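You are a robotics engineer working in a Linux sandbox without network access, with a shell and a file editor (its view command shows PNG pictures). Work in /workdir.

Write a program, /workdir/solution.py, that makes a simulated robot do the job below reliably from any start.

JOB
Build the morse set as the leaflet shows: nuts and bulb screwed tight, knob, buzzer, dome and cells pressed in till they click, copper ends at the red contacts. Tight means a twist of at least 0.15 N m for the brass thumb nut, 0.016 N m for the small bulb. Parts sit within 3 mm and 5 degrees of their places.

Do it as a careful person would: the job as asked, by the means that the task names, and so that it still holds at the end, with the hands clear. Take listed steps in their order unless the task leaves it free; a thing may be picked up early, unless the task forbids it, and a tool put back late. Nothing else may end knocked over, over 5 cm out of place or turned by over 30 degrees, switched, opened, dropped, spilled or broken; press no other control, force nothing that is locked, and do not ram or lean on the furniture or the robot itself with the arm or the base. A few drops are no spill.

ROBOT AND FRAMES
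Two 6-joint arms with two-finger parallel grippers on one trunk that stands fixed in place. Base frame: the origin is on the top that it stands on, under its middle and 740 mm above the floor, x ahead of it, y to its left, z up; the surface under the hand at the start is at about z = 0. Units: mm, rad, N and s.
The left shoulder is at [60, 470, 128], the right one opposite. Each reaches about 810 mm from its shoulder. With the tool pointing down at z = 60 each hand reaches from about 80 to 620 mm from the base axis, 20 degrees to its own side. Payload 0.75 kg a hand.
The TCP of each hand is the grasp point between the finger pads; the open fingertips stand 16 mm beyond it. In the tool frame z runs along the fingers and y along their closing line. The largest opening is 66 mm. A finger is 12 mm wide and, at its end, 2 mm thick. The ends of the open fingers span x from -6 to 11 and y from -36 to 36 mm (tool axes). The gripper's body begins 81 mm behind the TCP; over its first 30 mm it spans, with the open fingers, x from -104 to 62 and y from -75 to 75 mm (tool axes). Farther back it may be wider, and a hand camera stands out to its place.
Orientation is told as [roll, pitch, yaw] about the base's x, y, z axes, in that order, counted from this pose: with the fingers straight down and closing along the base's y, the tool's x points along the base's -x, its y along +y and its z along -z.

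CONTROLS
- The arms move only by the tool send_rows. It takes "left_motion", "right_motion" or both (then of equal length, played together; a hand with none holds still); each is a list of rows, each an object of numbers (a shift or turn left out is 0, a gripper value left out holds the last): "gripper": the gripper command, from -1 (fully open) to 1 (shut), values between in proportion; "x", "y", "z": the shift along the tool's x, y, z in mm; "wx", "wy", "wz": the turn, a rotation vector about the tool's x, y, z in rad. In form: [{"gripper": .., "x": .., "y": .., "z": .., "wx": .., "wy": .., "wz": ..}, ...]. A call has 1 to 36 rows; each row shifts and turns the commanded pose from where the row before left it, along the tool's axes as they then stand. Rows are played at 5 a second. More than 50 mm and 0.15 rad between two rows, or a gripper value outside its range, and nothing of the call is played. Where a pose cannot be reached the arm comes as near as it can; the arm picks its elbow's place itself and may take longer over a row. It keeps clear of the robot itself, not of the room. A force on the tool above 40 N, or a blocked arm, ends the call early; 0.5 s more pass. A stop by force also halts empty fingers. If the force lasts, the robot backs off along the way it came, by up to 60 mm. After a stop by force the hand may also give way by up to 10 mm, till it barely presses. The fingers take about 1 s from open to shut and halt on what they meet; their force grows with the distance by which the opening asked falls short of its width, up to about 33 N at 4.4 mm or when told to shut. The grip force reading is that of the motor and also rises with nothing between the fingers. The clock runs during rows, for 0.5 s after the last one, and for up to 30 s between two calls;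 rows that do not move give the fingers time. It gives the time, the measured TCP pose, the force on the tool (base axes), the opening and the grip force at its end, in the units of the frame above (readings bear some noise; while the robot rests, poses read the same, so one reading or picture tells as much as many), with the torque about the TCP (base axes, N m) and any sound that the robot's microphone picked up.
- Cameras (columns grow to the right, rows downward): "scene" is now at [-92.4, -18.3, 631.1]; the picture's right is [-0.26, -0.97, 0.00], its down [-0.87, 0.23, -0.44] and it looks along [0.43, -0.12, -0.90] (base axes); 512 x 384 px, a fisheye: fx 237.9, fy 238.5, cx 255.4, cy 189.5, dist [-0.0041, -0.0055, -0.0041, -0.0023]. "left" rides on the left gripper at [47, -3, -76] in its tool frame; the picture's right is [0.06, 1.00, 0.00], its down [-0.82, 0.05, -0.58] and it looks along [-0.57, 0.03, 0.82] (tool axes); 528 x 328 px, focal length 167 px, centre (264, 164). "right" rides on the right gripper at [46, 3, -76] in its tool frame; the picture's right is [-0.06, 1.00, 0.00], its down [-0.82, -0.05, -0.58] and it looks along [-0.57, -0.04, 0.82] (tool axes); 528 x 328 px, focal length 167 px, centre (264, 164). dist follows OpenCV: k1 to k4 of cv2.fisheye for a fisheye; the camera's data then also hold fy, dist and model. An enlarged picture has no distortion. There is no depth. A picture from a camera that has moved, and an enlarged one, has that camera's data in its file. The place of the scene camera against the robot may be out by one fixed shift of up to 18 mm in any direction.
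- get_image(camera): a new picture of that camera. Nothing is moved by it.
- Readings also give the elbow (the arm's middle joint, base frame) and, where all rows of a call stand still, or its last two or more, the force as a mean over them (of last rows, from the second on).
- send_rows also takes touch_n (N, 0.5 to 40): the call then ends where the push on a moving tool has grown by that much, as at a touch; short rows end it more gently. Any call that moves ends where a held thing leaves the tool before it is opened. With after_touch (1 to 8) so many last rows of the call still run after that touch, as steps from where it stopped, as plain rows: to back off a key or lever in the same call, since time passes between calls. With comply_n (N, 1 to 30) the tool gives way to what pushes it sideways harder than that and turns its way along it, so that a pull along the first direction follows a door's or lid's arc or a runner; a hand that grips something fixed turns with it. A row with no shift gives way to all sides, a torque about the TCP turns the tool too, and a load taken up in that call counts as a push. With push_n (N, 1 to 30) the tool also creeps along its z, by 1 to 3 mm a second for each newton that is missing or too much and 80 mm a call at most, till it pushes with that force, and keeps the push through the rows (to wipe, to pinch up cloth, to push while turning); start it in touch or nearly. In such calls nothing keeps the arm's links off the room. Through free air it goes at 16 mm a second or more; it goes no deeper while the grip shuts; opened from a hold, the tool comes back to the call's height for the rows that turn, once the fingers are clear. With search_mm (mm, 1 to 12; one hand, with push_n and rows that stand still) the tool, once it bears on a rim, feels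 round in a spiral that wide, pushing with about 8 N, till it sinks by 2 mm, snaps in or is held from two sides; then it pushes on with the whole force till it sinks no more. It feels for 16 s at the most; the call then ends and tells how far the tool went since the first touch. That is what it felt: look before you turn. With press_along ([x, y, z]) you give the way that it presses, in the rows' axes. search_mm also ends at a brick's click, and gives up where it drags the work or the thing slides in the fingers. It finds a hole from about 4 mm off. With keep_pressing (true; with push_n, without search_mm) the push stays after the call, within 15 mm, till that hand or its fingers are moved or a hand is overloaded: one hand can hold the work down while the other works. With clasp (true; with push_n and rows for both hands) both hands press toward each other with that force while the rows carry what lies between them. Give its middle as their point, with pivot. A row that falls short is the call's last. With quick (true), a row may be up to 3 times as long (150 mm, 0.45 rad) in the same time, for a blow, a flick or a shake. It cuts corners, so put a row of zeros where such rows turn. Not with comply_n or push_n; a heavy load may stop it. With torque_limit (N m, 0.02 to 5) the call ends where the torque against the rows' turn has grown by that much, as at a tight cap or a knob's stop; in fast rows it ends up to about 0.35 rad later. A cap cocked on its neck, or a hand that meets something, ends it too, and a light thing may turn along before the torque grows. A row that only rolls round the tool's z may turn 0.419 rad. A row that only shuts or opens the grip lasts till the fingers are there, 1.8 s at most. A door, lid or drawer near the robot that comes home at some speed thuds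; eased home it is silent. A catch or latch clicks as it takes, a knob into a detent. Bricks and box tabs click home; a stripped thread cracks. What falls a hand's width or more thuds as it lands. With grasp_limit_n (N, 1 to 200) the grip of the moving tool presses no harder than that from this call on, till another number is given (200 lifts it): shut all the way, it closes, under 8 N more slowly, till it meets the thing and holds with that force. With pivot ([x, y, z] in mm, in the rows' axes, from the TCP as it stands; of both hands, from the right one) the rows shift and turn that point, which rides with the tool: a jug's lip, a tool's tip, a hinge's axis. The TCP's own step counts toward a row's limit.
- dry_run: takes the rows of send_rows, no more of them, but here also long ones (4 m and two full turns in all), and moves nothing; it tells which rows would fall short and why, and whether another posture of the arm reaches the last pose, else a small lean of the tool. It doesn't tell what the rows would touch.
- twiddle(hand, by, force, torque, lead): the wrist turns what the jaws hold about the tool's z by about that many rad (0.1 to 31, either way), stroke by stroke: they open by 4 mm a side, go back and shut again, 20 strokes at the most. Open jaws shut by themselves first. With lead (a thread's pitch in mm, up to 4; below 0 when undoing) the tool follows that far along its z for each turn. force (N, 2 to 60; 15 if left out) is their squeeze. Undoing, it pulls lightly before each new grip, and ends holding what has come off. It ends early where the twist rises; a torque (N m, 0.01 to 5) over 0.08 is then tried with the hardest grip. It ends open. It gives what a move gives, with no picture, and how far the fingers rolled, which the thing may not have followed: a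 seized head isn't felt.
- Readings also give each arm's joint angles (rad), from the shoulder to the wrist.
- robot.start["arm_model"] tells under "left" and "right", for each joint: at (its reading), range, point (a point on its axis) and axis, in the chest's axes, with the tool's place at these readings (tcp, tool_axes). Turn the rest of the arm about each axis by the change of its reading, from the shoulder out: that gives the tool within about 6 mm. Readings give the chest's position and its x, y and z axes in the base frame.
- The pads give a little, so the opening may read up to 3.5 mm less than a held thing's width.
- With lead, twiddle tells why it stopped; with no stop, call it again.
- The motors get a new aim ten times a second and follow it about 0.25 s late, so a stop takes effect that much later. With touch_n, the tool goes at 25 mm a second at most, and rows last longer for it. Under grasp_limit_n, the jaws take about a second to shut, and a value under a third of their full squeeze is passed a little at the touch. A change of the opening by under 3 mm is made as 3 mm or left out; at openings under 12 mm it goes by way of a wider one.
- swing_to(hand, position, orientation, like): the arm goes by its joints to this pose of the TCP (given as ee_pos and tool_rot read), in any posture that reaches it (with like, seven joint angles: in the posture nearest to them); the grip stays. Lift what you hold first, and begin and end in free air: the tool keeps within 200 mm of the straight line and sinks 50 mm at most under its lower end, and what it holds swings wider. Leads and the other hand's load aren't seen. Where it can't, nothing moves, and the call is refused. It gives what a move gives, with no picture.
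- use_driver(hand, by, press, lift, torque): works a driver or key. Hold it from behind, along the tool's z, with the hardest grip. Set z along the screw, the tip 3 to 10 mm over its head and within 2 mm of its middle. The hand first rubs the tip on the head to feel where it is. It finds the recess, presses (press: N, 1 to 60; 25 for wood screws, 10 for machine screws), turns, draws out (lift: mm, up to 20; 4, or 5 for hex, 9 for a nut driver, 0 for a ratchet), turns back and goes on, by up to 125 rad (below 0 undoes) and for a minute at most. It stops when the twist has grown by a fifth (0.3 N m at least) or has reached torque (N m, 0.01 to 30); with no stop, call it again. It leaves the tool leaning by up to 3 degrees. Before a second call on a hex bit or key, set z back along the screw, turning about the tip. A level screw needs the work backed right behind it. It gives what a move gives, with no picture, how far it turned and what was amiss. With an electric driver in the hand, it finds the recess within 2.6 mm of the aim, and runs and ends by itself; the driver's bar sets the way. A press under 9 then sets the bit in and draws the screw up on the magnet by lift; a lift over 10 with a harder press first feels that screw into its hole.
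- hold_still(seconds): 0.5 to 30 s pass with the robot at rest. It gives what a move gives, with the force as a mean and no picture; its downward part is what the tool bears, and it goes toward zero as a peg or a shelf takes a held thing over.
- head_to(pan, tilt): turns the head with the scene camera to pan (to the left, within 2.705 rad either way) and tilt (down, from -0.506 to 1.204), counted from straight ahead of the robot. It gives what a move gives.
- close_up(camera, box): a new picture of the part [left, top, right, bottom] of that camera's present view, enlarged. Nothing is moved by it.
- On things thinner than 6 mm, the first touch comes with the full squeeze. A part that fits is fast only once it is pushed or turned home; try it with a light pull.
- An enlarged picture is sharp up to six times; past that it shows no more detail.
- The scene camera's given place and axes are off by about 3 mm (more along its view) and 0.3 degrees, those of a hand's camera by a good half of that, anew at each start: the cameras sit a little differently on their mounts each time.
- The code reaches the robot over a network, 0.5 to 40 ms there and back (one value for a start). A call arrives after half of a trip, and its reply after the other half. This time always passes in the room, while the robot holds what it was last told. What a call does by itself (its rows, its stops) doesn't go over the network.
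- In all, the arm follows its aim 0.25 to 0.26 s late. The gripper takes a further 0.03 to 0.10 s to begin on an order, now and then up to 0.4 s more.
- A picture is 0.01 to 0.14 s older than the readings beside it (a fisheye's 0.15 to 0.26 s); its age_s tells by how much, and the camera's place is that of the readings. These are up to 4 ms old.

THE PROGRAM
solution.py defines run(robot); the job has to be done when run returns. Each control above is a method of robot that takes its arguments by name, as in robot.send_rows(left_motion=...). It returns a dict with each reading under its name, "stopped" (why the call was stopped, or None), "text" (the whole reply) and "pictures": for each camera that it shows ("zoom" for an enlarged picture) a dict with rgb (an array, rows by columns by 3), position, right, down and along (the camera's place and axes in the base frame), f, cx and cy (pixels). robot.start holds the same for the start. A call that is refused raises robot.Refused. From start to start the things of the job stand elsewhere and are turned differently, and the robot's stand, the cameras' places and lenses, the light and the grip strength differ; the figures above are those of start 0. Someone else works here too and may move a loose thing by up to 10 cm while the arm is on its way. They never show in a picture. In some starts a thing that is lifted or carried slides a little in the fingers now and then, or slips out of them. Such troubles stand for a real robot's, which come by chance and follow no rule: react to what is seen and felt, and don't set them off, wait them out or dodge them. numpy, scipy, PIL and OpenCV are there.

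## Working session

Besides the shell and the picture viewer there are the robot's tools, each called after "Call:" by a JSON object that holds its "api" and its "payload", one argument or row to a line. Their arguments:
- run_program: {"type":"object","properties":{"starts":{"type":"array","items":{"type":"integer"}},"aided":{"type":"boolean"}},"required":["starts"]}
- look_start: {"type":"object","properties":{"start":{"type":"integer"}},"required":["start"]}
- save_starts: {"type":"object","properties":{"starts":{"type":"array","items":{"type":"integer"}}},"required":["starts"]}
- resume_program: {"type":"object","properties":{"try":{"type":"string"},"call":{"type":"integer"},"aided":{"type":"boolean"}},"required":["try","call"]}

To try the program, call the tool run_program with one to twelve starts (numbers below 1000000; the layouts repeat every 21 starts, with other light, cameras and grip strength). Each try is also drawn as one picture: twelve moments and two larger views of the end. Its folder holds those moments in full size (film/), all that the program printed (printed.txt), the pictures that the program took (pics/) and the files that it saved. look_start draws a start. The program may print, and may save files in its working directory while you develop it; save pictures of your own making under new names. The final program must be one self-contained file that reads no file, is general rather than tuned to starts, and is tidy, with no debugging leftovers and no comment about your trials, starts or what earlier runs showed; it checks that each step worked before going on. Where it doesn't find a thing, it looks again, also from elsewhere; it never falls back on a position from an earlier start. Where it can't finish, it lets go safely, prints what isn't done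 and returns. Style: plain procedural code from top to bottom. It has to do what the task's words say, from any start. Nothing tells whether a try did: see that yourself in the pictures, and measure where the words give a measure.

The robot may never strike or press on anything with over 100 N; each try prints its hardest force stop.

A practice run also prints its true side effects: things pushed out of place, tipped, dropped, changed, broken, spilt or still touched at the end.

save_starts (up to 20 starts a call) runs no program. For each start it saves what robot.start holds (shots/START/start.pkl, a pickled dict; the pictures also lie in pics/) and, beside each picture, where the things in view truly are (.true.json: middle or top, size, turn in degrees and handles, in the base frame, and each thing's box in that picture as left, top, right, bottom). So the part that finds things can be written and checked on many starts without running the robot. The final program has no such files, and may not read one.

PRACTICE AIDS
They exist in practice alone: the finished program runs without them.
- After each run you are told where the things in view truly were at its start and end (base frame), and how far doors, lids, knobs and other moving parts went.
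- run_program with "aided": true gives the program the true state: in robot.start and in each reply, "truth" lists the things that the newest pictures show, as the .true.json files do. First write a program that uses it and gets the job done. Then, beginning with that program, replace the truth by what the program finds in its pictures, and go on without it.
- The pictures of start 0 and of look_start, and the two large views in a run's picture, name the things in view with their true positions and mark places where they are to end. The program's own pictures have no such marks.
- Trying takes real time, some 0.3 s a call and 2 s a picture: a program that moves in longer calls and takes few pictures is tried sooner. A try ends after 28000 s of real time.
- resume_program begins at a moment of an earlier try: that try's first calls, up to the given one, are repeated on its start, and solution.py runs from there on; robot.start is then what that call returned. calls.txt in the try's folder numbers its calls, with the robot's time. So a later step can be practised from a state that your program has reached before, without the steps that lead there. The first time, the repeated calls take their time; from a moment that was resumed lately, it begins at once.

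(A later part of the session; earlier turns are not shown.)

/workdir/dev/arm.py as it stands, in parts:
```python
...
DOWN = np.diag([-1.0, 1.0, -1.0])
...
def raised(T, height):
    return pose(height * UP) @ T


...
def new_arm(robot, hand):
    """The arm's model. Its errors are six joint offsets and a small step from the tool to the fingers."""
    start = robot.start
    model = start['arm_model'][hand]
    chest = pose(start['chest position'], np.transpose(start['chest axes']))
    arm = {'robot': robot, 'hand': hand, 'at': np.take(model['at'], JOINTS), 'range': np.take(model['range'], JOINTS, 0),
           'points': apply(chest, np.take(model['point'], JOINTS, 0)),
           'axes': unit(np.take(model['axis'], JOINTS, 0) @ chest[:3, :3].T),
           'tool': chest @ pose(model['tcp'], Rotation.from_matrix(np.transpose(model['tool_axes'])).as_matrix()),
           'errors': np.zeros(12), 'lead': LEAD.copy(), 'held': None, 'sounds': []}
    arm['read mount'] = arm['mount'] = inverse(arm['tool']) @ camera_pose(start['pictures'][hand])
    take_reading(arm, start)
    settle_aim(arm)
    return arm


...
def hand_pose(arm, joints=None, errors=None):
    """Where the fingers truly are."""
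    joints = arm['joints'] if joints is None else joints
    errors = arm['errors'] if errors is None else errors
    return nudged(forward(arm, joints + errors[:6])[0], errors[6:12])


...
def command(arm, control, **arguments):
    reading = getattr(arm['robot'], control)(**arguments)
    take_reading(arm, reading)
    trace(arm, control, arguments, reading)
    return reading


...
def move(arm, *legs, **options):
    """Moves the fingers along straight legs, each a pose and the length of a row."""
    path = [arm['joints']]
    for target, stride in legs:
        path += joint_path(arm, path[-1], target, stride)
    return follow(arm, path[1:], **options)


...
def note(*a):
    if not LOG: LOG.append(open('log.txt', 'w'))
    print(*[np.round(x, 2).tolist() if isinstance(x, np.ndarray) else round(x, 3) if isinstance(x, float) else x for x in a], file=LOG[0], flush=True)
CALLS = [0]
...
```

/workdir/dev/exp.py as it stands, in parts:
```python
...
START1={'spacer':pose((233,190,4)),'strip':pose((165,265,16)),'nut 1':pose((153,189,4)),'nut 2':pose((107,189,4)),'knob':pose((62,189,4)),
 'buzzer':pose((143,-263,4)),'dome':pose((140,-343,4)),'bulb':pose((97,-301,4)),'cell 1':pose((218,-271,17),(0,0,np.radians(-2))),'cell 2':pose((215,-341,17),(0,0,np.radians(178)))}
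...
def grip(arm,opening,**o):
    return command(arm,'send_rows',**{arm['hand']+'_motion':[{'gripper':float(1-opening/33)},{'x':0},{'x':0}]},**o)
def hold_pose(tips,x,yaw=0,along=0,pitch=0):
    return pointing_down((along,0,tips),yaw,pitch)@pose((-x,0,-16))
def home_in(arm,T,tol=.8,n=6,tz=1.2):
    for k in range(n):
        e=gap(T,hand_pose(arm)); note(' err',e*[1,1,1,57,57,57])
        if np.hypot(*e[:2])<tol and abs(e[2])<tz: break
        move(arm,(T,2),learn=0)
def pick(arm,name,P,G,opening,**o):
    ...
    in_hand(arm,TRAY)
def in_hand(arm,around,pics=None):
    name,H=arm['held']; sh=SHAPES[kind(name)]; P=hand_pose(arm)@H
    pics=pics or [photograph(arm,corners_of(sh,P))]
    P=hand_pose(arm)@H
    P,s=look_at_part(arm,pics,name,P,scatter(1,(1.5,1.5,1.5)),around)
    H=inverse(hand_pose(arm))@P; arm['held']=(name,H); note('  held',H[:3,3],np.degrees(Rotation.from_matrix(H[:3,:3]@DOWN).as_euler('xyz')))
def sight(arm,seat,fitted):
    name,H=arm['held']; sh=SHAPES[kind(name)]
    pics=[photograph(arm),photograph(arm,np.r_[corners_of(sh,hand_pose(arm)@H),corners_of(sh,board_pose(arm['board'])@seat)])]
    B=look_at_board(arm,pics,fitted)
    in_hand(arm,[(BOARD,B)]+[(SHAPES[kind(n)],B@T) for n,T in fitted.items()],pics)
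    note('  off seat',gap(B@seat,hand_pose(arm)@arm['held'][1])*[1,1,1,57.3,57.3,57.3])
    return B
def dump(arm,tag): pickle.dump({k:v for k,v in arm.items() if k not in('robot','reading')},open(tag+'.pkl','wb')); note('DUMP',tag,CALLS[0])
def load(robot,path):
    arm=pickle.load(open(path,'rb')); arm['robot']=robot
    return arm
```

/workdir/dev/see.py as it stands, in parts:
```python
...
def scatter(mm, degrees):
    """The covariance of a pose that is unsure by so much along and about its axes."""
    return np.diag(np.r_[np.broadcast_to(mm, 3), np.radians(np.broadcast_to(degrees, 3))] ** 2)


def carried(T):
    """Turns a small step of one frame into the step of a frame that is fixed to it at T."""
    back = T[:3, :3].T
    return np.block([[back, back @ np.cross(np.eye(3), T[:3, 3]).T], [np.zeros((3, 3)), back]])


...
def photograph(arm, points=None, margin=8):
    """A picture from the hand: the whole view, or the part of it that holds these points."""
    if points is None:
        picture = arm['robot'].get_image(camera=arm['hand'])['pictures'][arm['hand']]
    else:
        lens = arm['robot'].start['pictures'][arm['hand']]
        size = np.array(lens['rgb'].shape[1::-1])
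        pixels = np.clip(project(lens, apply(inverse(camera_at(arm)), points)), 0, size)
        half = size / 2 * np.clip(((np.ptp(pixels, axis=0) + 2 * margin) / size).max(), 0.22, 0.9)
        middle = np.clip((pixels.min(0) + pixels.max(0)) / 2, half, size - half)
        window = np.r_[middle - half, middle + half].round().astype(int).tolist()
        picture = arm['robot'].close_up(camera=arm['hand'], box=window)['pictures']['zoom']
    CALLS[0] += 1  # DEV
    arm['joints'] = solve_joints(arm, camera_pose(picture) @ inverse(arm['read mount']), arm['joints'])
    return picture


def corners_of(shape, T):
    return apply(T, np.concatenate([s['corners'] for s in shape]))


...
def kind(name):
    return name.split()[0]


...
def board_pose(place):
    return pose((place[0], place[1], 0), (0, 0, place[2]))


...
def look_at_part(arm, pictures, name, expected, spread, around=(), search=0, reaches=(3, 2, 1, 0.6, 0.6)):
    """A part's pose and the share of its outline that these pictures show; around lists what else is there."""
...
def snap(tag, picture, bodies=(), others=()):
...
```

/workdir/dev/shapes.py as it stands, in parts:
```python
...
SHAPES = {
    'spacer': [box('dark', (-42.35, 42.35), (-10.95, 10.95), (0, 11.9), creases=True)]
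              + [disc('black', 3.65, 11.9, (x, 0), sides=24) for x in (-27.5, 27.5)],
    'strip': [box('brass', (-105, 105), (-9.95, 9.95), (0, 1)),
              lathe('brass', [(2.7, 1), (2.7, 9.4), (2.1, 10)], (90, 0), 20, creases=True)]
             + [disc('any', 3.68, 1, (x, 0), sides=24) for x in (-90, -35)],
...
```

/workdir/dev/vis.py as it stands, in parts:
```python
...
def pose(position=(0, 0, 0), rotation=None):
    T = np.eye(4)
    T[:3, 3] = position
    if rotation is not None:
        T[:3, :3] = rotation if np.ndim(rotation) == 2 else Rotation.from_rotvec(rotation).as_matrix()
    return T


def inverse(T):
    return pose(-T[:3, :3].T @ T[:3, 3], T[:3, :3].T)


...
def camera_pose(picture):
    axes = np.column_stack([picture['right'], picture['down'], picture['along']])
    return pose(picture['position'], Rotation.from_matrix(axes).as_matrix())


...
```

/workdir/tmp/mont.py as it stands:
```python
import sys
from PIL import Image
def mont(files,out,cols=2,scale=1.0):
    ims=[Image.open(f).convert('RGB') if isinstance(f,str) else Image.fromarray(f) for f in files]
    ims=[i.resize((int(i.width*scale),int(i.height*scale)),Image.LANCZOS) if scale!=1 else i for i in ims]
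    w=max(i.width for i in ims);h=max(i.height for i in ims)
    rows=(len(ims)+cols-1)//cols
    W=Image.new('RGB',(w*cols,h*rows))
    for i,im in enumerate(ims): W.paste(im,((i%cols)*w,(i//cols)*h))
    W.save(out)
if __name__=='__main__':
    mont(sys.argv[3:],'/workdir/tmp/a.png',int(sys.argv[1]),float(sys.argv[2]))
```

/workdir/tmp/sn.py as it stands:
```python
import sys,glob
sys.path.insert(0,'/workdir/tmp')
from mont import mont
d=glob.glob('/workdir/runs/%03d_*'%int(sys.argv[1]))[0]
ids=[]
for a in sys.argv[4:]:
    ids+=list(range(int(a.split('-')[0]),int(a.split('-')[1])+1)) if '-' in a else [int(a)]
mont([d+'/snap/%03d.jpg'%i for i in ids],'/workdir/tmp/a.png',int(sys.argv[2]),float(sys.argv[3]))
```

```bash
cd /workdir; grep -v snap runs/014_start1/log.txt | cut -c1-200
```

```text
   #1 l swing_to 0  t 0.7 [395.8, 469.6, 284.2] w 66.0 F [0.2, -0.3, -3.6]
   #2 r swing_to 0  t 1.4 [370.5, -408.9, 290.3] w 66.0 F [5.1, 1.0, 1.3]
   #3 l send_rows 31  t 8.2 [189.1, 97.9, 130.7] w 66.0 F [-2.5, 9.3, -2.2]
   #4 l send_rows 11  t 10.9 [185.0, 28.2, 94.7] w 66.0 F [-3.4, 12.5, -2.0]
mount [-3.86, -1.26, 1.92, 0.0, 0.0, 0.0] [np.float64(0.98), np.float64(0.48), np.float64(0.98), np.float64(0.49), np.float64(0.98)]
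board 0.889 [6.46, -7.13, 3.71, -1.56, -1.23, 0.52] sd [0.09, 0.12, 0.17, 0.22, 0.15, 0.05]
  errors [0.01, 0.23, 0.19, -1.87, 0.37, 0.0] [0.0, 0.0, 0.01] [-0.01, -0.02, -0.0] [186.43, -14.56] -88.832
   #8 l send_rows 20  t 15.9 [196.08, 15.31, 84.09] w 66.0 F [-3.4, 10.1, -1.8]
board 0.882 [0.85, 0.24, -0.16, -0.01, -0.27, 0.02] sd [0.08, 0.12, 0.23, 0.25, 0.15, 0.06]
  errors [0.01, 0.19, 0.22, -2.01, 0.5, -0.03] [0.13, -0.3, 0.01] [0.06, 0.08, 0.0] [186.57, -14.18] -88.908
   #10 l send_rows 30  t 22.5 [216.25, 26.78, 85.24] w 66.0 F [4.0, -10.5, -2.2]
board 0.941 [-0.1, -0.5, -0.16, -0.18, 0.24, 0.02] sd [0.1, 0.13, 0.32, 0.25, 0.2, 0.07]
  errors [0.02, 0.2, 0.2, -2.13, 0.39, -0.04] [0.03, -0.42, 0.02] [0.09, 0.19, 0.0] [187.01, -14.7] -88.948
   #12 l send_rows 36  t 30.4 [203.7, -31.94, 73.89] w 66.0 F [-3.1, 12.6, -1.2]
   #13 l send_rows 2  t 31.4 [204.0, -33.54, 73.18] w 66.0 F [-0.9, 0.4, 2.4]
board 0.921 [1.28, 0.06, 0.29, 0.02, -0.22, -0.2] sd [0.06, 0.08, 0.17, 0.19, 0.12, 0.04]
  errors [-0.0, 0.59, -0.44, -2.17, 0.71, -0.12] [0.13, -0.55, 0.03] [0.14, 0.2, 0.0] [187.69, -16.48] -89.082
DUMP cal 14
   #15 l send_rows 35  t 39.0 [239.1, 188.77, 96.82] w 66.0 F [4.3, -6.8, -2.5]
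spacer 0.978 [2.46, 2.81, -0.21, 0.01, 0.06, 0.6] sd [0.09, 0.08, 0.3, 0.3, 0.26, 0.11]
   #17 l send_rows 14  t 42.4 [238.22, 192.34, 46.13] w 44.0 F [1.1, -1.3, 4.5]
spacer 0.905 [-0.01, -0.55, -0.6, 0.02, 0.11, -0.11] sd [0.07, 0.07, 0.19, 0.3, 0.22, 0.08]
   #19 l send_rows 14  t 45.7 [239.8, 192.85, 22.56] w 44.0 F [0.0, 0.2, 3.0]
 err [-0.85, 0.55, -0.37, -0.36, 0.1, 0.01]
   #20 l send_rows 4  t 47.0 [240.17, 191.64, 24.94] w 44.0 F [4.3, -6.5, -2.8]
 err [-1.2, -0.66, -2.74, 0.32, -0.08, 0.01]
   #21 l send_rows 4  t 48.3 [239.46, 193.11, 22.36] w 44.0 F [-1.2, 1.4, 1.1]
 err [-0.51, 0.81, -0.17, 0.04, -0.19, -0.09]
   #22 l send_rows 3  t 49.4 [239.11, 192.43, 23.17] w 44.0 F [-4.4, 7.8, 0.6]
 err [-0.15, 0.14, -0.97, -0.24, 0.03, -0.05]
   #23 l send_rows 3  t 51.0 [238.82, 191.93, 23.26] w 20.8 F [-1.4, 3.3, 1.7]
spacer 0.853 [0.4, 0.05, -0.3, 0.2, 0.12, -0.03] sd [0.07, 0.19, 0.18, 1.03, 0.28, 0.09]
  held [3.24, 0.05, 20.28] [0.04, 0.09, 0.08]
   #25 l send_rows 19  t 55.3 [239.15, 193.79, 78.57] w 20.8 F [0.4, -0.6, -7.2]
spacer 0.88 [0.04, -0.02, 0.05, 0.03, 0.35, 0.06] sd [0.06, 0.18, 0.15, 0.93, 0.24, 0.07]
  held [3.19, 0.03, 20.23] [0.01, 0.44, 0.03]
   #27 l send_rows 24  t 60.7 [132.69, 49.86, 81.87] w 20.8 F [-1.3, 10.6, -2.1]
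board 0.942 [-0.2, -0.12, -0.04, -0.11, 0.11, -0.06] sd [0.06, 0.1, 0.19, 0.13, 0.13, 0.05]
  errors [0.0, 0.54, -0.35, -2.21, 0.64, -0.12] [0.15, -0.57, 0.07] [0.13, 0.18, 0.0] [187.76, -16.21] -89.15
spacer 0.892 [-0.03, 0.01, -0.24, -0.03, -0.25, 0.01] sd [0.06, 0.18, 0.15, 0.93, 0.23, 0.07]
  held [3.23, 0.04, 20.47] [0.04, 0.19, 0.02]
  off seat [-2.07, 1.18, 43.06, 0.02, -0.22, 0.29]
   #30 l send_rows 10  t 63.4 [131.36, 47.56, 62.23] w 20.8 F [0.6, -1.4, 4.9]
board 0.954 [-0.07, -0.3, 0.12, -0.06, 0.06, 0.04] sd [0.06, 0.1, 0.21, 0.12, 0.14, 0.06]
  errors [0.01, 0.5, -0.28, -2.23, 0.59, -0.12] [0.15, -0.58, 0.13] [0.13, 0.17, 0.0] [187.54, -16.01] -89.12
spacer 0.927 [-0.04, 0.02, 0.0, 0.02, -0.12, -0.01] sd [0.06, 0.18, 0.15, 0.95, 0.23, 0.07]
  held [3.26, 0.06, 20.46] [0.02, 0.06, 0.03]
  off seat [0.15, -0.12, 23.56, 0.04, -0.31, -0.08]
 err [-0.05, -0.13, -0.57, -0.04, -0.31, 0.08]
DUMP hover 32
   #33 l send_rows 8  t 65.6 [131.69, 46.69, 52.85] w 20.8 F [0.8, -0.6, 4.5]
board 0.951 [0.21, -0.21, 0.18, -0.06, 0.0, -0.03] sd [0.05, 0.1, 0.19, 0.11, 0.13, 0.05]
  errors [0.01, 0.47, -0.24, -2.26, 0.57, -0.11] [0.15, -0.59, 0.18] [0.13, 0.17, 0.0] [187.44, -16.09] -89.145
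spacer 0.955 [-0.05, 0.03, 0.05, 0.08, -0.04, -0.01] sd [0.07, 0.18, 0.16, 0.95, 0.23, 0.07]
  held [3.32, 0.09, 20.41] [-0.05, 0.02, 0.03]
  off seat [1.23, 0.27, 14.11, 0.18, -0.18, -0.12]
   #36 l send_rows 10  t 68.3 [131.15, 46.49, 37.34] w 20.8 F [-0.6, -1.7, 10.6]
board 0.905 [0.12, -0.31, -0.15, -0.05, -0.01, -0.02] sd [0.05, 0.09, 0.17, 0.09, 0.11, 0.05]
  errors [0.01, 0.47, -0.23, -2.27, 0.57, -0.1] [0.15, -0.59, 0.16] [0.12, 0.17, 0.0] [187.2, -16.15] -89.156
spacer 0.913 [0.08, -0.01, 0.12, -0.05, 0.48, 0.03] sd [0.06, 0.18, 0.16, 0.96, 0.25, 0.07]
  held [3.23, 0.07, 20.3] [-0.0, 0.5, 0.0]
  off seat [1.31, -0.21, -0.84, -0.21, 0.44, 0.11]
   #39 l send_rows 3  t 69.8 [131.34, 46.74, 35.86] w 39.8 F [-0.1, -0.7, 3.6]
   #40 l send_rows 18  t 73.9 [131.78, 47.77, 84.75] w 39.8 F [0.5, -1.0, -6.2]
DUMP spacer 41
   #42 l send_rows 27  t 79.9 [160.02, 263.76, 103.18] w 65.8 F [3.1, -8.6, 0.2]
strip 0.949 [2.05, 2.61, -0.29, 0.0, 0.1, 0.44] sd [0.34, 0.09, 0.54, 0.3, 0.25, 0.11]
   #44 l send_rows 14  t 83.2 [160.73, 266.88, 49.13] w 43.8 F [0.5, -1.4, 4.9]
strip 0.952 [-0.4, -0.62, -0.16, 0.0, 0.14, 0.05] sd [0.24, 0.07, 0.38, 0.3, 0.21, 0.09]
   #46 l send_rows 14  t 86.6 [160.9, 265.69, 27.99] w 43.8 F [1.3, -1.5, 4.7]
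 err [-0.74, -1.24, -0.45, 0.02, -0.02, -0.13]
   #47 l send_rows 3  t 87.7 [160.49, 265.76, 29.8] w 43.8 F [4.4, -7.6, -2.0]
 err [-0.33, -1.17, -2.25, 0.58, -0.3, 0.26]
   #48 l send_rows 4  t 89.0 [160.2, 267.08, 27.91] w 43.8 F [0.5, -0.5, 1.9]
 err [-0.04, 0.15, -0.36, 0.08, -0.07, -0.13]
   #49 l send_rows 3  t 90.5 [160.09, 267.28, 27.71] w 18.9 F [1.1, -2.3, 1.4]
strip 0.918 [-0.19, -0.09, 0.05, -0.03, 0.39, -0.3] sd [0.21, 0.07, 0.38, 1.44, 0.33, 0.08]
  held [-6.25, -0.09, 12.32] [-0.05, 0.46, 0.43]
   #51 l send_rows 20  t 95.0 [161.18, 265.5, 84.61] w 18.9 F [1.1, -0.2, -7.6]
strip 0.94 [0.1, 0.09, -0.94, -0.2, -0.3, 0.04] sd [0.18, 0.06, 0.38, 1.47, 0.36, 0.07]
  held [-6.34, -0.0, 13.25] [0.14, 0.16, 0.4]
   #53 l send_rows 29  t 101.4 [131.74, -5.05, 85.36] w 18.9 F [-1.3, 14.3, -2.1]
board 0.913 [-0.52, 0.67, 0.2, -0.01, 0.04, 0.11] sd [0.07, 0.12, 0.16, 0.12, 0.12, 0.09]
  errors [0.01, 0.47, -0.23, -2.27, 0.55, -0.05] [0.16, -0.59, 0.12] [0.12, 0.17, 0.0] [187.82, -15.71] -89.018
strip 0.968 [0.16, -0.07, -0.78, -0.18, 0.16, 0.3] sd [0.19, 0.04, 0.29, 1.44, 0.25, 0.05]
  held [-6.49, -0.08, 14.04] [0.32, 0.32, 0.09]
  off seat [0.49, -0.77, 41.17, -0.24, 0.26, 0.33]
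   #56 l send_rows 14  t 104.9 [130.4, -3.85, 54.71] w 18.9 F [0.1, -2.5, 4.6]
board 0.897 [0.19, -0.37, 0.05, -0.09, 0.05, -0.09] sd [0.07, 0.12, 0.14, 0.1, 0.12, 0.1]
  errors [0.02, 0.49, -0.25, -2.29, 0.55, -0.04] [0.17, -0.58, 0.11] [0.12, 0.16, 0.0] [187.63, -16.01] -89.09
strip 0.926 [-0.82, 0.14, 1.53, 0.05, 2.89, -0.22] sd [0.17, 0.06, 0.32, 1.42, 0.31, 0.07]
  held [-5.68, 0.07, 12.5] [0.28, 3.21, 0.32]
  off seat [-1.58, -1.86, 12.07, -0.08, 3.31, -0.43]
 err [0.79, -1.77, -1.47, 0.08, 3.29, 0.44]
   #59 l send_rows 13  t 108.2 [131.07, -5.14, 49.64] w 18.9 F [1.5, -13.7, 0.6]
 err [0.61, -1.18, 3.61, 0.12, 0.41, -0.11]
   #60 l send_rows 4  t 109.5 [131.86, -4.13, 48.35] w 18.9 F [1.9, -14.8, -1.8]
 err [1.67, -0.38, 4.84, 0.07, 0.47, -0.11]
   #61 l send_rows 5  t 111.0 [132.47, -5.55, 50.45] w 18.9 F [2.2, -8.6, -4.1]
 err [0.13, 0.21, 2.83, -0.1, 0.25, 0.0]
   #62 l send_rows 4  t 112.3 [131.28, -4.72, 51.01] w 18.9 F [0.7, -6.2, -3.5]
 err [0.95, -0.96, 2.22, 0.41, 0.48, -0.01]
   #63 l send_rows 4  t 113.7 [131.87, -4.86, 50.16] w 18.9 F [2.8, -12.7, -1.6]
 err [0.85, -0.38, 3.08, -0.1, 0.31, 0.06]
   #64 l send_rows 4  t 115.0 [131.39, -5.66, 52.14] w 18.9 F [-0.4, 1.9, -6.2]
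DUMP hover2 64
   #65 l send_rows 7  t 116.9 [130.81, -6.62, 46.98] w 18.9 F [-0.4, -1.3, 10.5]
board 0.891 [-0.06, -0.21, -0.07, -0.15, 0.01, -0.07] sd [0.07, 0.11, 0.12, 0.09, 0.12, 0.09]
  errors [0.02, 0.49, -0.25, -2.32, 0.54, -0.06] [0.16, -0.58, 0.12] [0.11, 0.17, 0.0] [187.61, -16.0] -89.182
strip 0.896 [0.63, -0.01, -1.67, -0.04, 4.0, 0.61] sd [0.24, 0.07, 0.27, 1.37, 0.2, 0.08]
  held [-6.22, 0.05, 14.21] [0.26, 7.21, -0.27]
  off seat [2.47, -1.55, 3.13, -0.26, 3.77, 0.54]
   #68 l send_rows 17  t 121.0 [130.56, -6.43, 46.7] w 18.9 F [2.7, -13.6, 3.5]
board 0.968 [0.05, -0.36, -0.07, -0.14, -0.0, -0.04] sd [0.07, 0.1, 0.11, 0.09, 0.12, 0.09]
  errors [0.02, 0.49, -0.24, -2.34, 0.53, -0.11] [0.16, -0.6, 0.12] [0.1, 0.17, 0.0] [187.42, -16.09] -89.272
strip 0.853 [0.09, -0.01, -0.48, 0.1, 4.78, -0.02] sd [0.24, 0.07, 0.24, 1.32, 0.17, 0.08]
  held [-6.25, 0.04, 14.7] [0.16, 11.98, -0.23]
  off seat [3.4, -1.75, 3.03, 0.1, 3.9, 0.11]
   #71 l send_rows 3  t 122.6 [131.1, -3.87, 44.79] w 39.9 F [1.2, -4.6, -0.5]
   #72 l send_rows 19  t 127.0 [132.12, -4.25, 92.34] w 39.9 F [0.1, -1.0, -5.6]
DUMP strip 73
```

```bash
cd /workdir; grep snap runs/014_start1/log.txt | tr -s ' \n' ' '; python tmp/sn.py 14 3 0.66 6 7 8 9 14 15 17 18 19 20 21 22 24 26 28 30 31
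```

```text
 snap 1 mount snap 2 board snap 3 board snap 4 board snap 5 board snap 6 spacer snap 7 spacer snap 8 spacer snap 9 spacer snap 10 board snap 11 spacer snap 12 board snap 13 spacer snap 14 board snap 15 spacer snap 16 board snap 17 spacer snap 18 after snap 19 strip snap 20 strip snap 21 strip snap 22 strip snap 23 board snap 24 strip snap 25 board snap 26 strip snap 27 board snap 28 strip snap 29 board snap 30 strip snap 31 after 
```

View /workdir/tmp/a.png

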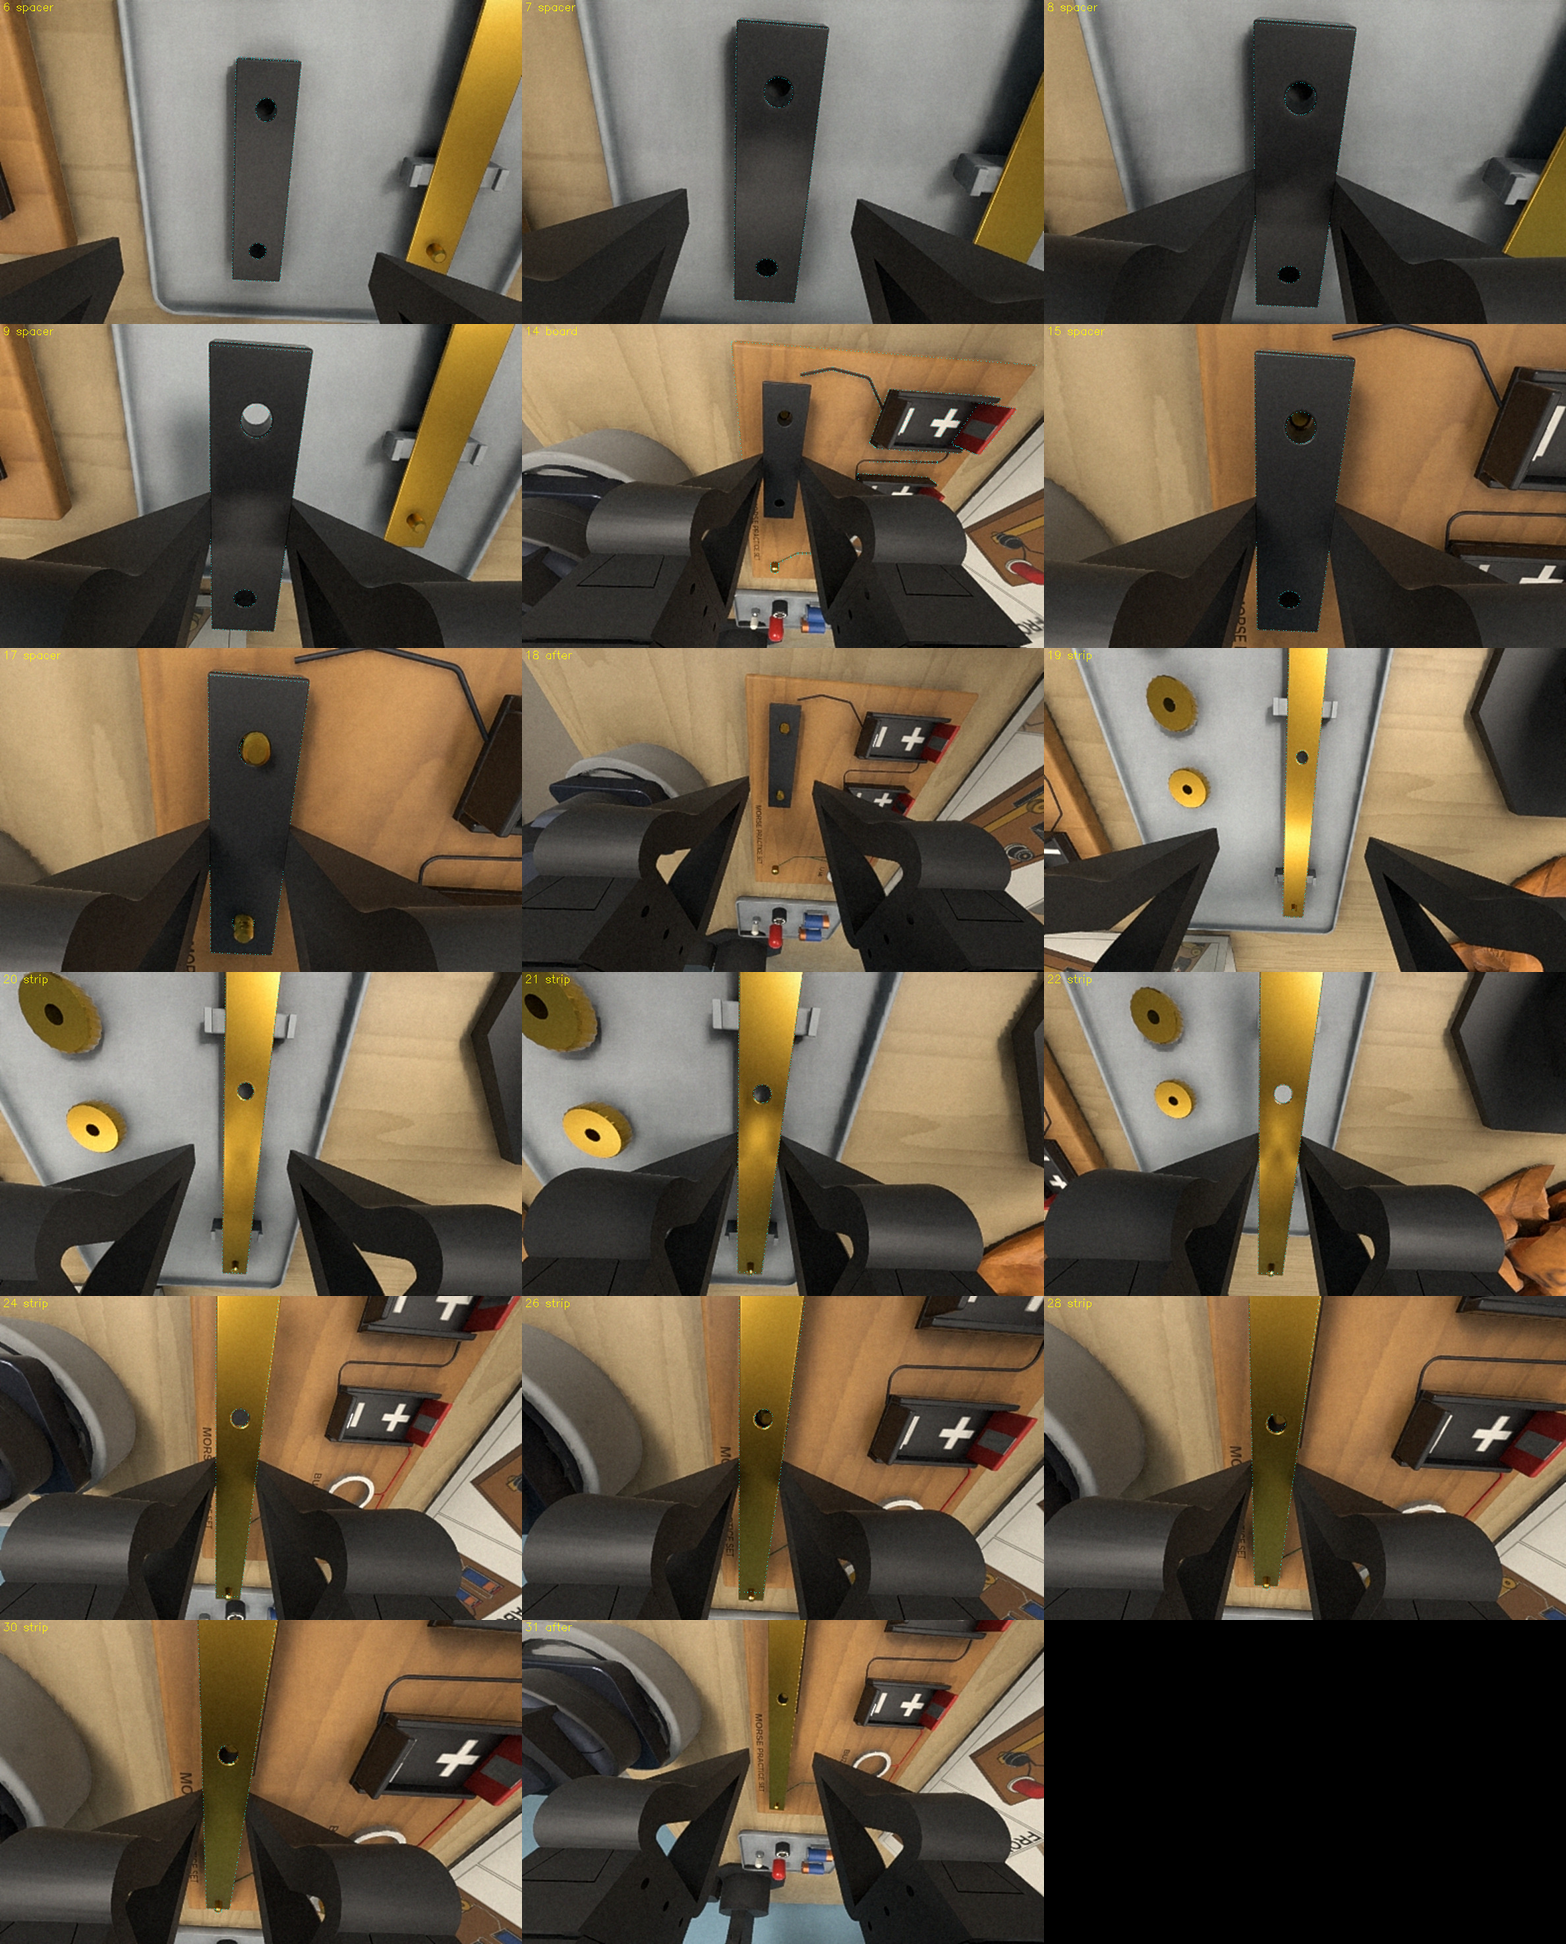

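```bash
cd /workdir; ls runs/014_start1/pics | grep png | tr '\n' ' '; python - <<'E'
import cv2,numpy as np
ims=[cv2.imread(f'runs/014_start1/pics/{n}_left.png') for n in ('054','057','066','069')]
out=np.hstack([cv2.resize(i[0:240,215:305],None,fx=4.3,fy=4.3,interpolation=cv2.INTER_CUBIC) for i in ims])
cv2.imwrite('tmp/a.png',out)
E
```

```text
000_left.png 000_right.png 000_scene.png 006_left.png 007_zoom.png 008_left.png 011_left.png 014_left.png 018_left.png 021_zoom.png 023_zoom.png 031_zoom.png 033_zoom.png 036_left.png 037_zoom.png 039_left.png 040_zoom.png 042_left.png 043_zoom.png 046_left.png 047_zoom.png 051_left.png 054_zoom.png 056_zoom.png 062_zoom.png 065_zoom.png 068_left.png 069_zoom.png 071_left.png 072_zoom.png 082_left.png 083_zoom.png 085_left.png 086_zoom.png 090_left.png [ WARN:0@0.006] global loadsave.cpp:275 findDecoder imread_('runs/014_start1/pics/054_left.png'): can't open/read file: check file path/integrity
[ WARN:0@0.006] global loadsave.cpp:275 findDecoder imread_('runs/014_start1/pics/057_left.png'): can't open/read file: check file path/integrity
[ WARN:0@0.006] global loadsave.cpp:275 findDecoder imread_('runs/014_start1/pics/066_left.png'): can't open/read file: check file path/integrity
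[ WARN:0@0.006] global loadsave.cpp:275 findDecoder imread_('runs/014_start1/pics/069_left.png'): can't open/read file: check file path/integrity
Traceback (most recent call last):
  File "<stdin>", line 3, in <module>
TypeError: 'NoneType' object is not subscriptable
```

View /workdir/tmp/a.png

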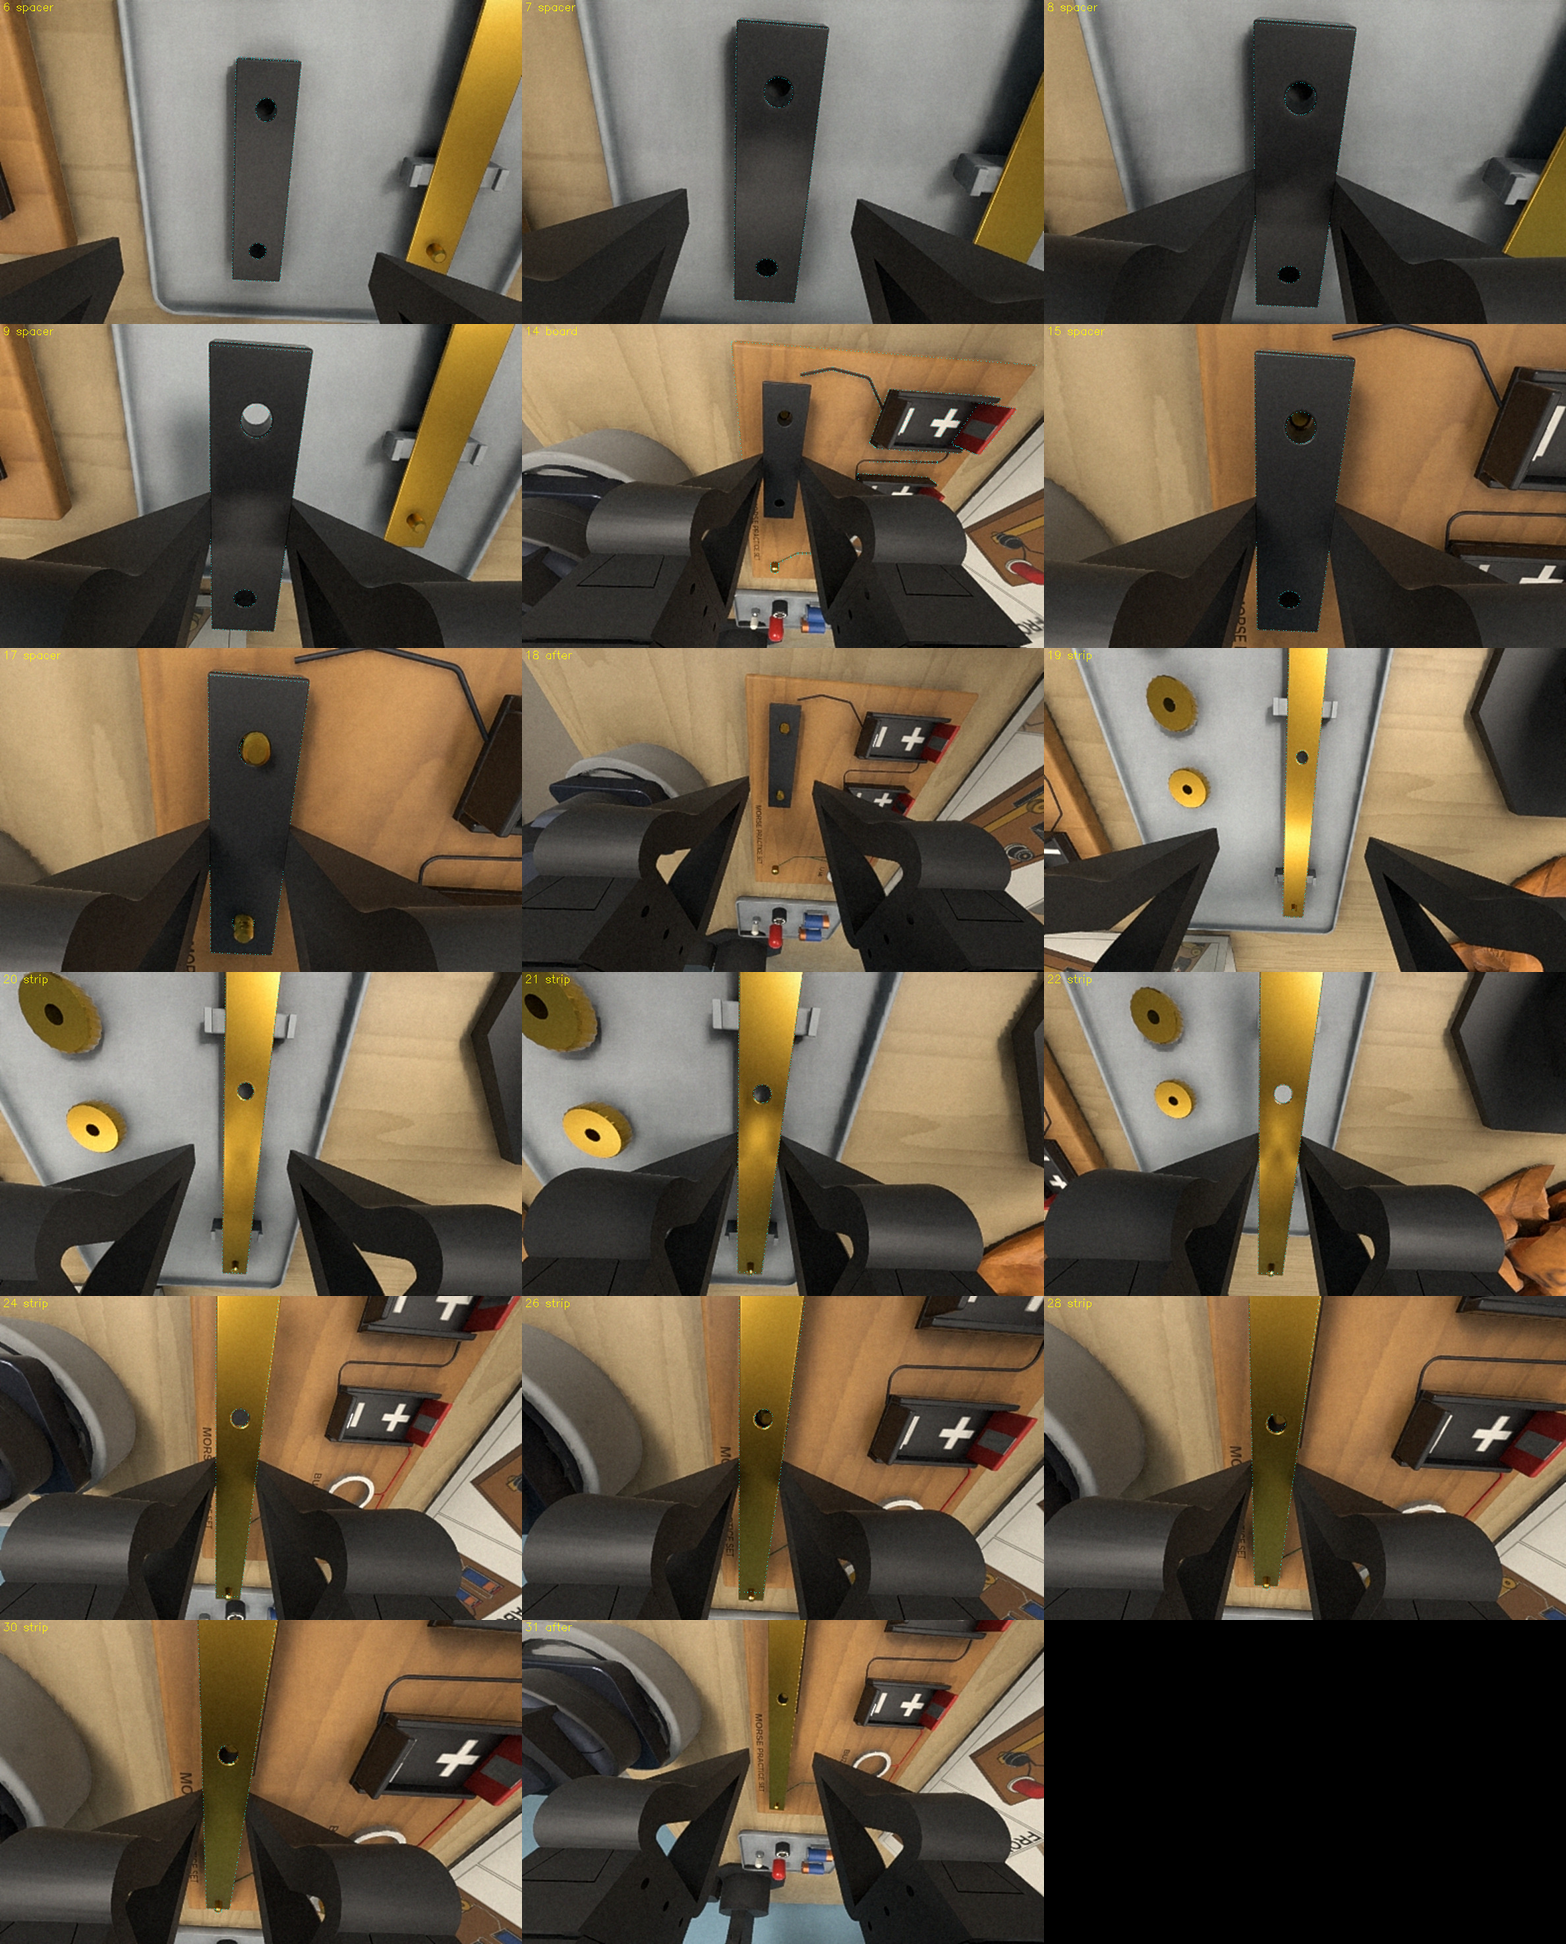

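```bash
cd /workdir; sed -n '1,12p;52,58p' runs/014_start1/calls.txt; python - <<'E'
import cv2,numpy as np
ims=[cv2.imread(f'runs/014_start1/pics/{n}_left.png') for n in ('068','071','082','085')]
out=np.hstack([cv2.resize(i[0:240,220:300],None,fx=3,fy=3,interpolation=cv2.INTER_CUBIC) for i in ims])
cv2.imwrite('tmp/a.png',out)
E
```

```text
1 0.7 s swing_to
2 1.4 s swing_to
3 8.2 s send_rows
4 10.9 s send_rows
5 10.9 s get_image
6 10.9 s close_up
7 11.0 s get_image
8 15.9 s send_rows
9 15.9 s get_image
10 22.5 s send_rows
11 22.5 s get_image
12 30.4 s send_rows
52 95.0 s close_up
53 101.4 s send_rows
54 101.4 s get_image
55 101.4 s close_up
56 104.9 s send_rows
57 104.9 s get_image
58 104.9 s close_up
```

View /workdir/tmp/a.png

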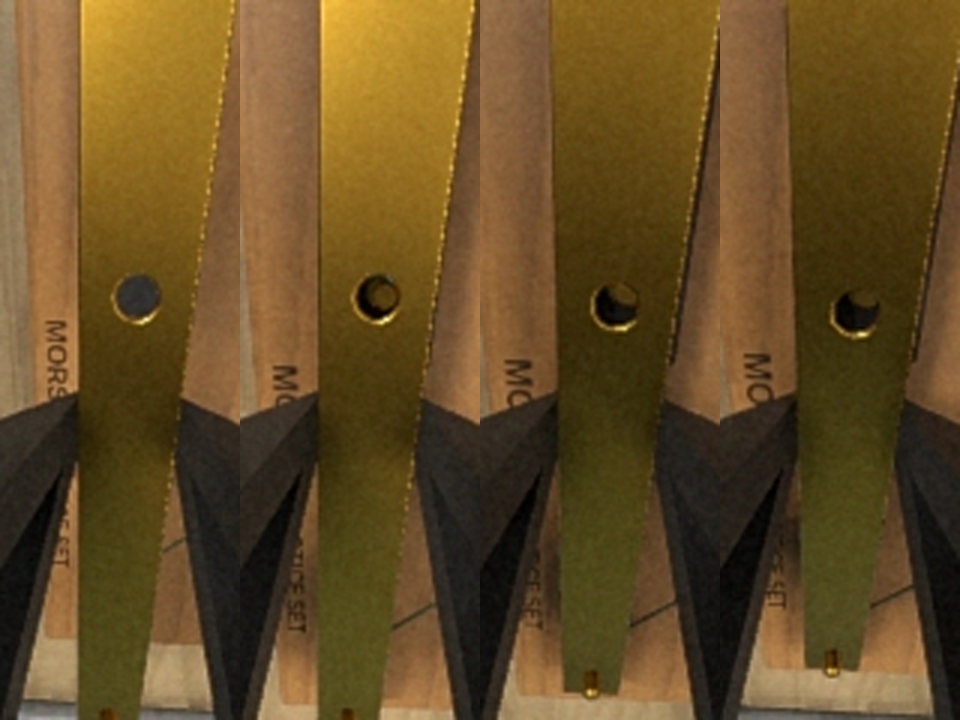

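```bash
cd /workdir/dev; python - <<'E'
s=open('arm.py').read()
s=s.replace("""    arm['read mount'] = arm['mount'] = inverse(arm['tool']) @ camera_pose(start['pictures'][hand])
""","""    arm['lens'] = start['pictures'][hand]
    arm['read mount'] = arm['mount'] = inverse(arm['tool']) @ camera_pose(arm['lens'])
""")
open('arm.py','w').write(s)
s=open('see.py').read()
s=s.replace("lens = arm['robot'].start['pictures'][arm['hand']]","lens = arm['lens']")
open('see.py','w').write(s)
s=open('exp.py').read()
a=s.index("def in_hand");b=s.index("def sight")
s=s[:a]+'''def in_hand(arm,around,pics=None,wide=False):
    name,H=arm['held']; sh=SHAPES[kind(name)]; P=hand_pose(arm)@H
    pics=pics or [photograph(arm,corners_of(sh,P))]
    P=hand_pose(arm)@H; C=carried(pose((-3,0,-16))@H)
    S=C@(scatter((2,.3,2),(.4,4,.4)) if wide else scatter((.5,.25,.3),(.3,.4,.3)))@C.T
    P,s=look_at_part(arm,pics,name,P,S,around,reaches=(3,2,1,.6,.6) if wide else (1,.6,.5))
    H=inverse(hand_pose(arm))@P; arm['held']=(name,H); note('  held',H[:3,3],np.degrees(Rotation.from_matrix(H[:3,:3]@DOWN).as_euler('xyz')))
'''+s[b:]
s=s.replace("def sight(arm,seat,fitted):","def sight(arm,seat,fitted,wide=False):").replace("for n,T in fitted.items()],pics)","for n,T in fitted.items()],pics,wide)")
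s=s.replace("arm['robot']=robot\n","arm['robot']=robot; arm.setdefault('lens',pickle.load(open('/workdir/shots/1/start.pkl','rb'))['pictures'][arm['hand']])\n")
s+='''
def twiddle(arm,**k):
    r=command(arm,'twiddle',hand=arm['hand'],**k); note('   pose',np.degrees(Rotation.from_matrix(hand_pose(arm)[:3,:3]@DOWN).as_euler('xyz')),arm['joints'],r[arm['hand']+'_moment']); return r
def rows(arm,rows,**k): return command(arm,'send_rows',**{arm['hand']+'_motion':rows},**k)
'''
open('exp.py','w').write(s)
E
cat > ../solution.py <<'E'
import sys; sys.path.insert(0,'/workdir/dev')
from exp import *
def run(robot):
    a=load(robot,'/workdir/runs/014_start1/spacer.pkl'); CALLS[0]=41
    goal=lambda h: raised(B@seat,h)@inverse(a['held'][1])
    pick(a,'strip',START1['strip'],hold_pose(-7,3.5,0,-10),44)
    seat=pose((-5,-55,30)); B=board_pose(a['board']); fitted={'spacer':pose((-67.5,-55,18))}
    move(a,(raised(hand_pose(a),15),10),(goal(40),25)); B=sight(a,seat,fitted)
    move(a,(goal(12),2.5)); B=sight(a,seat,fitted)
    home_in(a,goal(10.5),.5,10); dump(a,'hover2')
    move(a,(goal(5),1.5),learn=0); B=sight(a,seat,fitted)
    move(a,(goal(0),2),learn=0); B=sight(a,seat,fitted)
    grip(a,40); a['held']=None
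    move(a,(raised(hand_pose(a),50),5)); snap('after',photograph(a)); dump(a,'strip')
    fitted['strip']=seat
    pick(a,'nut 1',START1['nut 1'],hold_pose(5,1),44)
    seat=pose((-40,-55,31),(0,0,np.pi/2))
    move(a,(goal(30),25)); B=sight(a,seat,fitted)
    move(a,(goal(12),2.5)); B=sight(a,seat,fitted)
    home_in(a,goal(9.5),.5,10); dump(a,'hover3')
    move(a,(goal(2),1.5),learn=0); B=sight(a,seat,fitted); dump(a,'on3')
    twiddle(a,by=6,lead=1.0); snap('tw',photograph(a))
    twiddle(a,by=31,lead=1.0,torque=.2); snap('tw',photograph(a))
    twiddle(a,by=31,lead=1.0,torque=.2); snap('tw',photograph(a))
E
```

```text
(no output)
```

Call:
{"api": "resume_program", "payload": {
  "try": "014_start1",
  "call": 41
}}

```text
start 1: the program ran to its end; ended at 367 s after 61 calls; force stops 0; side effects: none; picture: runs/015_start1/film.png
truly, at the start (base frame, mm): morse board middle [183.0, -18.0, 20.0], turned -90.0 degrees; spacer block middle [233.0, 190.0, 10.0], turned 0.0 degrees; brass strip middle [165.0, 265.0, 21.0], turned 0.0 degrees; brass thumb nut middle [153.0, 189.0, 11.0], turned 90.0 degrees; brass thumb nut middle [107.0, 189.0, 11.0], turned 90.0 degrees; round cell middle [218.0, -271.0, 17.0], turned -92.0 degrees; round cell middle [215.0, -341.0, 17.0], turned 88.0 degrees; key knob middle [62.0, 189.0, 15.0], turned 90.0 degrees; buzzer middle [143.0, -263.0, 14.0], turned 88.0 degrees; lamp dome middle [140.0, -343.0, 23.0], turned 88.0 degrees; orange t-shirt middle [289.0, 547.0, 31.0], its own corners (two of the hem, then the upper outer ends) [[321.0, 558.0, 9.0], [295.0, 565.0, 1.0], [231.0, 633.0, 1.0], [316.0, 447.0, 2.0]], the middle of its top edge [245.0, 530.0, 2.0], 21% lying open; buzzer parts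 tray middle [167.0, -304.0, 7.0], turned -92.0 degrees; magnifying glass middle [630.0, 560.0, 9.0], turned -65.0 degrees; tape measure middle [650.0, -530.0, 33.0], turned -70.0 degrees; key parts tray middle [165.0, 225.0, 10.0], turned -90.0 degrees; morse set leaflet middle [415.0, -15.0, 133.0], turned -89.0 degrees
truly, at the end (base frame, mm): morse board middle [183.0, -18.0, 20.0], turned -88.0 degrees; spacer block middle [126.0, 47.0, 24.0], turned -90.0 degrees; brass strip middle [126.0, -16.0, 34.0], turned -90.0 degrees; brass thumb nut middle [127.0, 20.0, 43.0], turned -154.0 degrees; brass thumb nut middle [107.0, 189.0, 11.0], turned 90.0 degrees; round cell middle [218.0, -271.0, 17.0], turned -92.0 degrees; round cell middle [215.0, -341.0, 17.0], turned 88.0 degrees; key knob middle [62.0, 189.0, 15.0], turned 90.0 degrees; buzzer middle [143.0, -263.0, 14.0], turned 88.0 degrees; lamp dome middle [140.0, -343.0, 23.0], turned 88.0 degrees; key parts tray middle [165.0, 225.0, 10.0], turned -90.0 degrees; morse set leaflet middle [415.0, -15.0, 133.0], turned -89.0 degrees; buzzer parts tray middle [167.0, -304.0, 7.0], turned -92.0 degrees; tape measure middle [650.0, -530.0, 33.0], turned -70.0 degrees
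```

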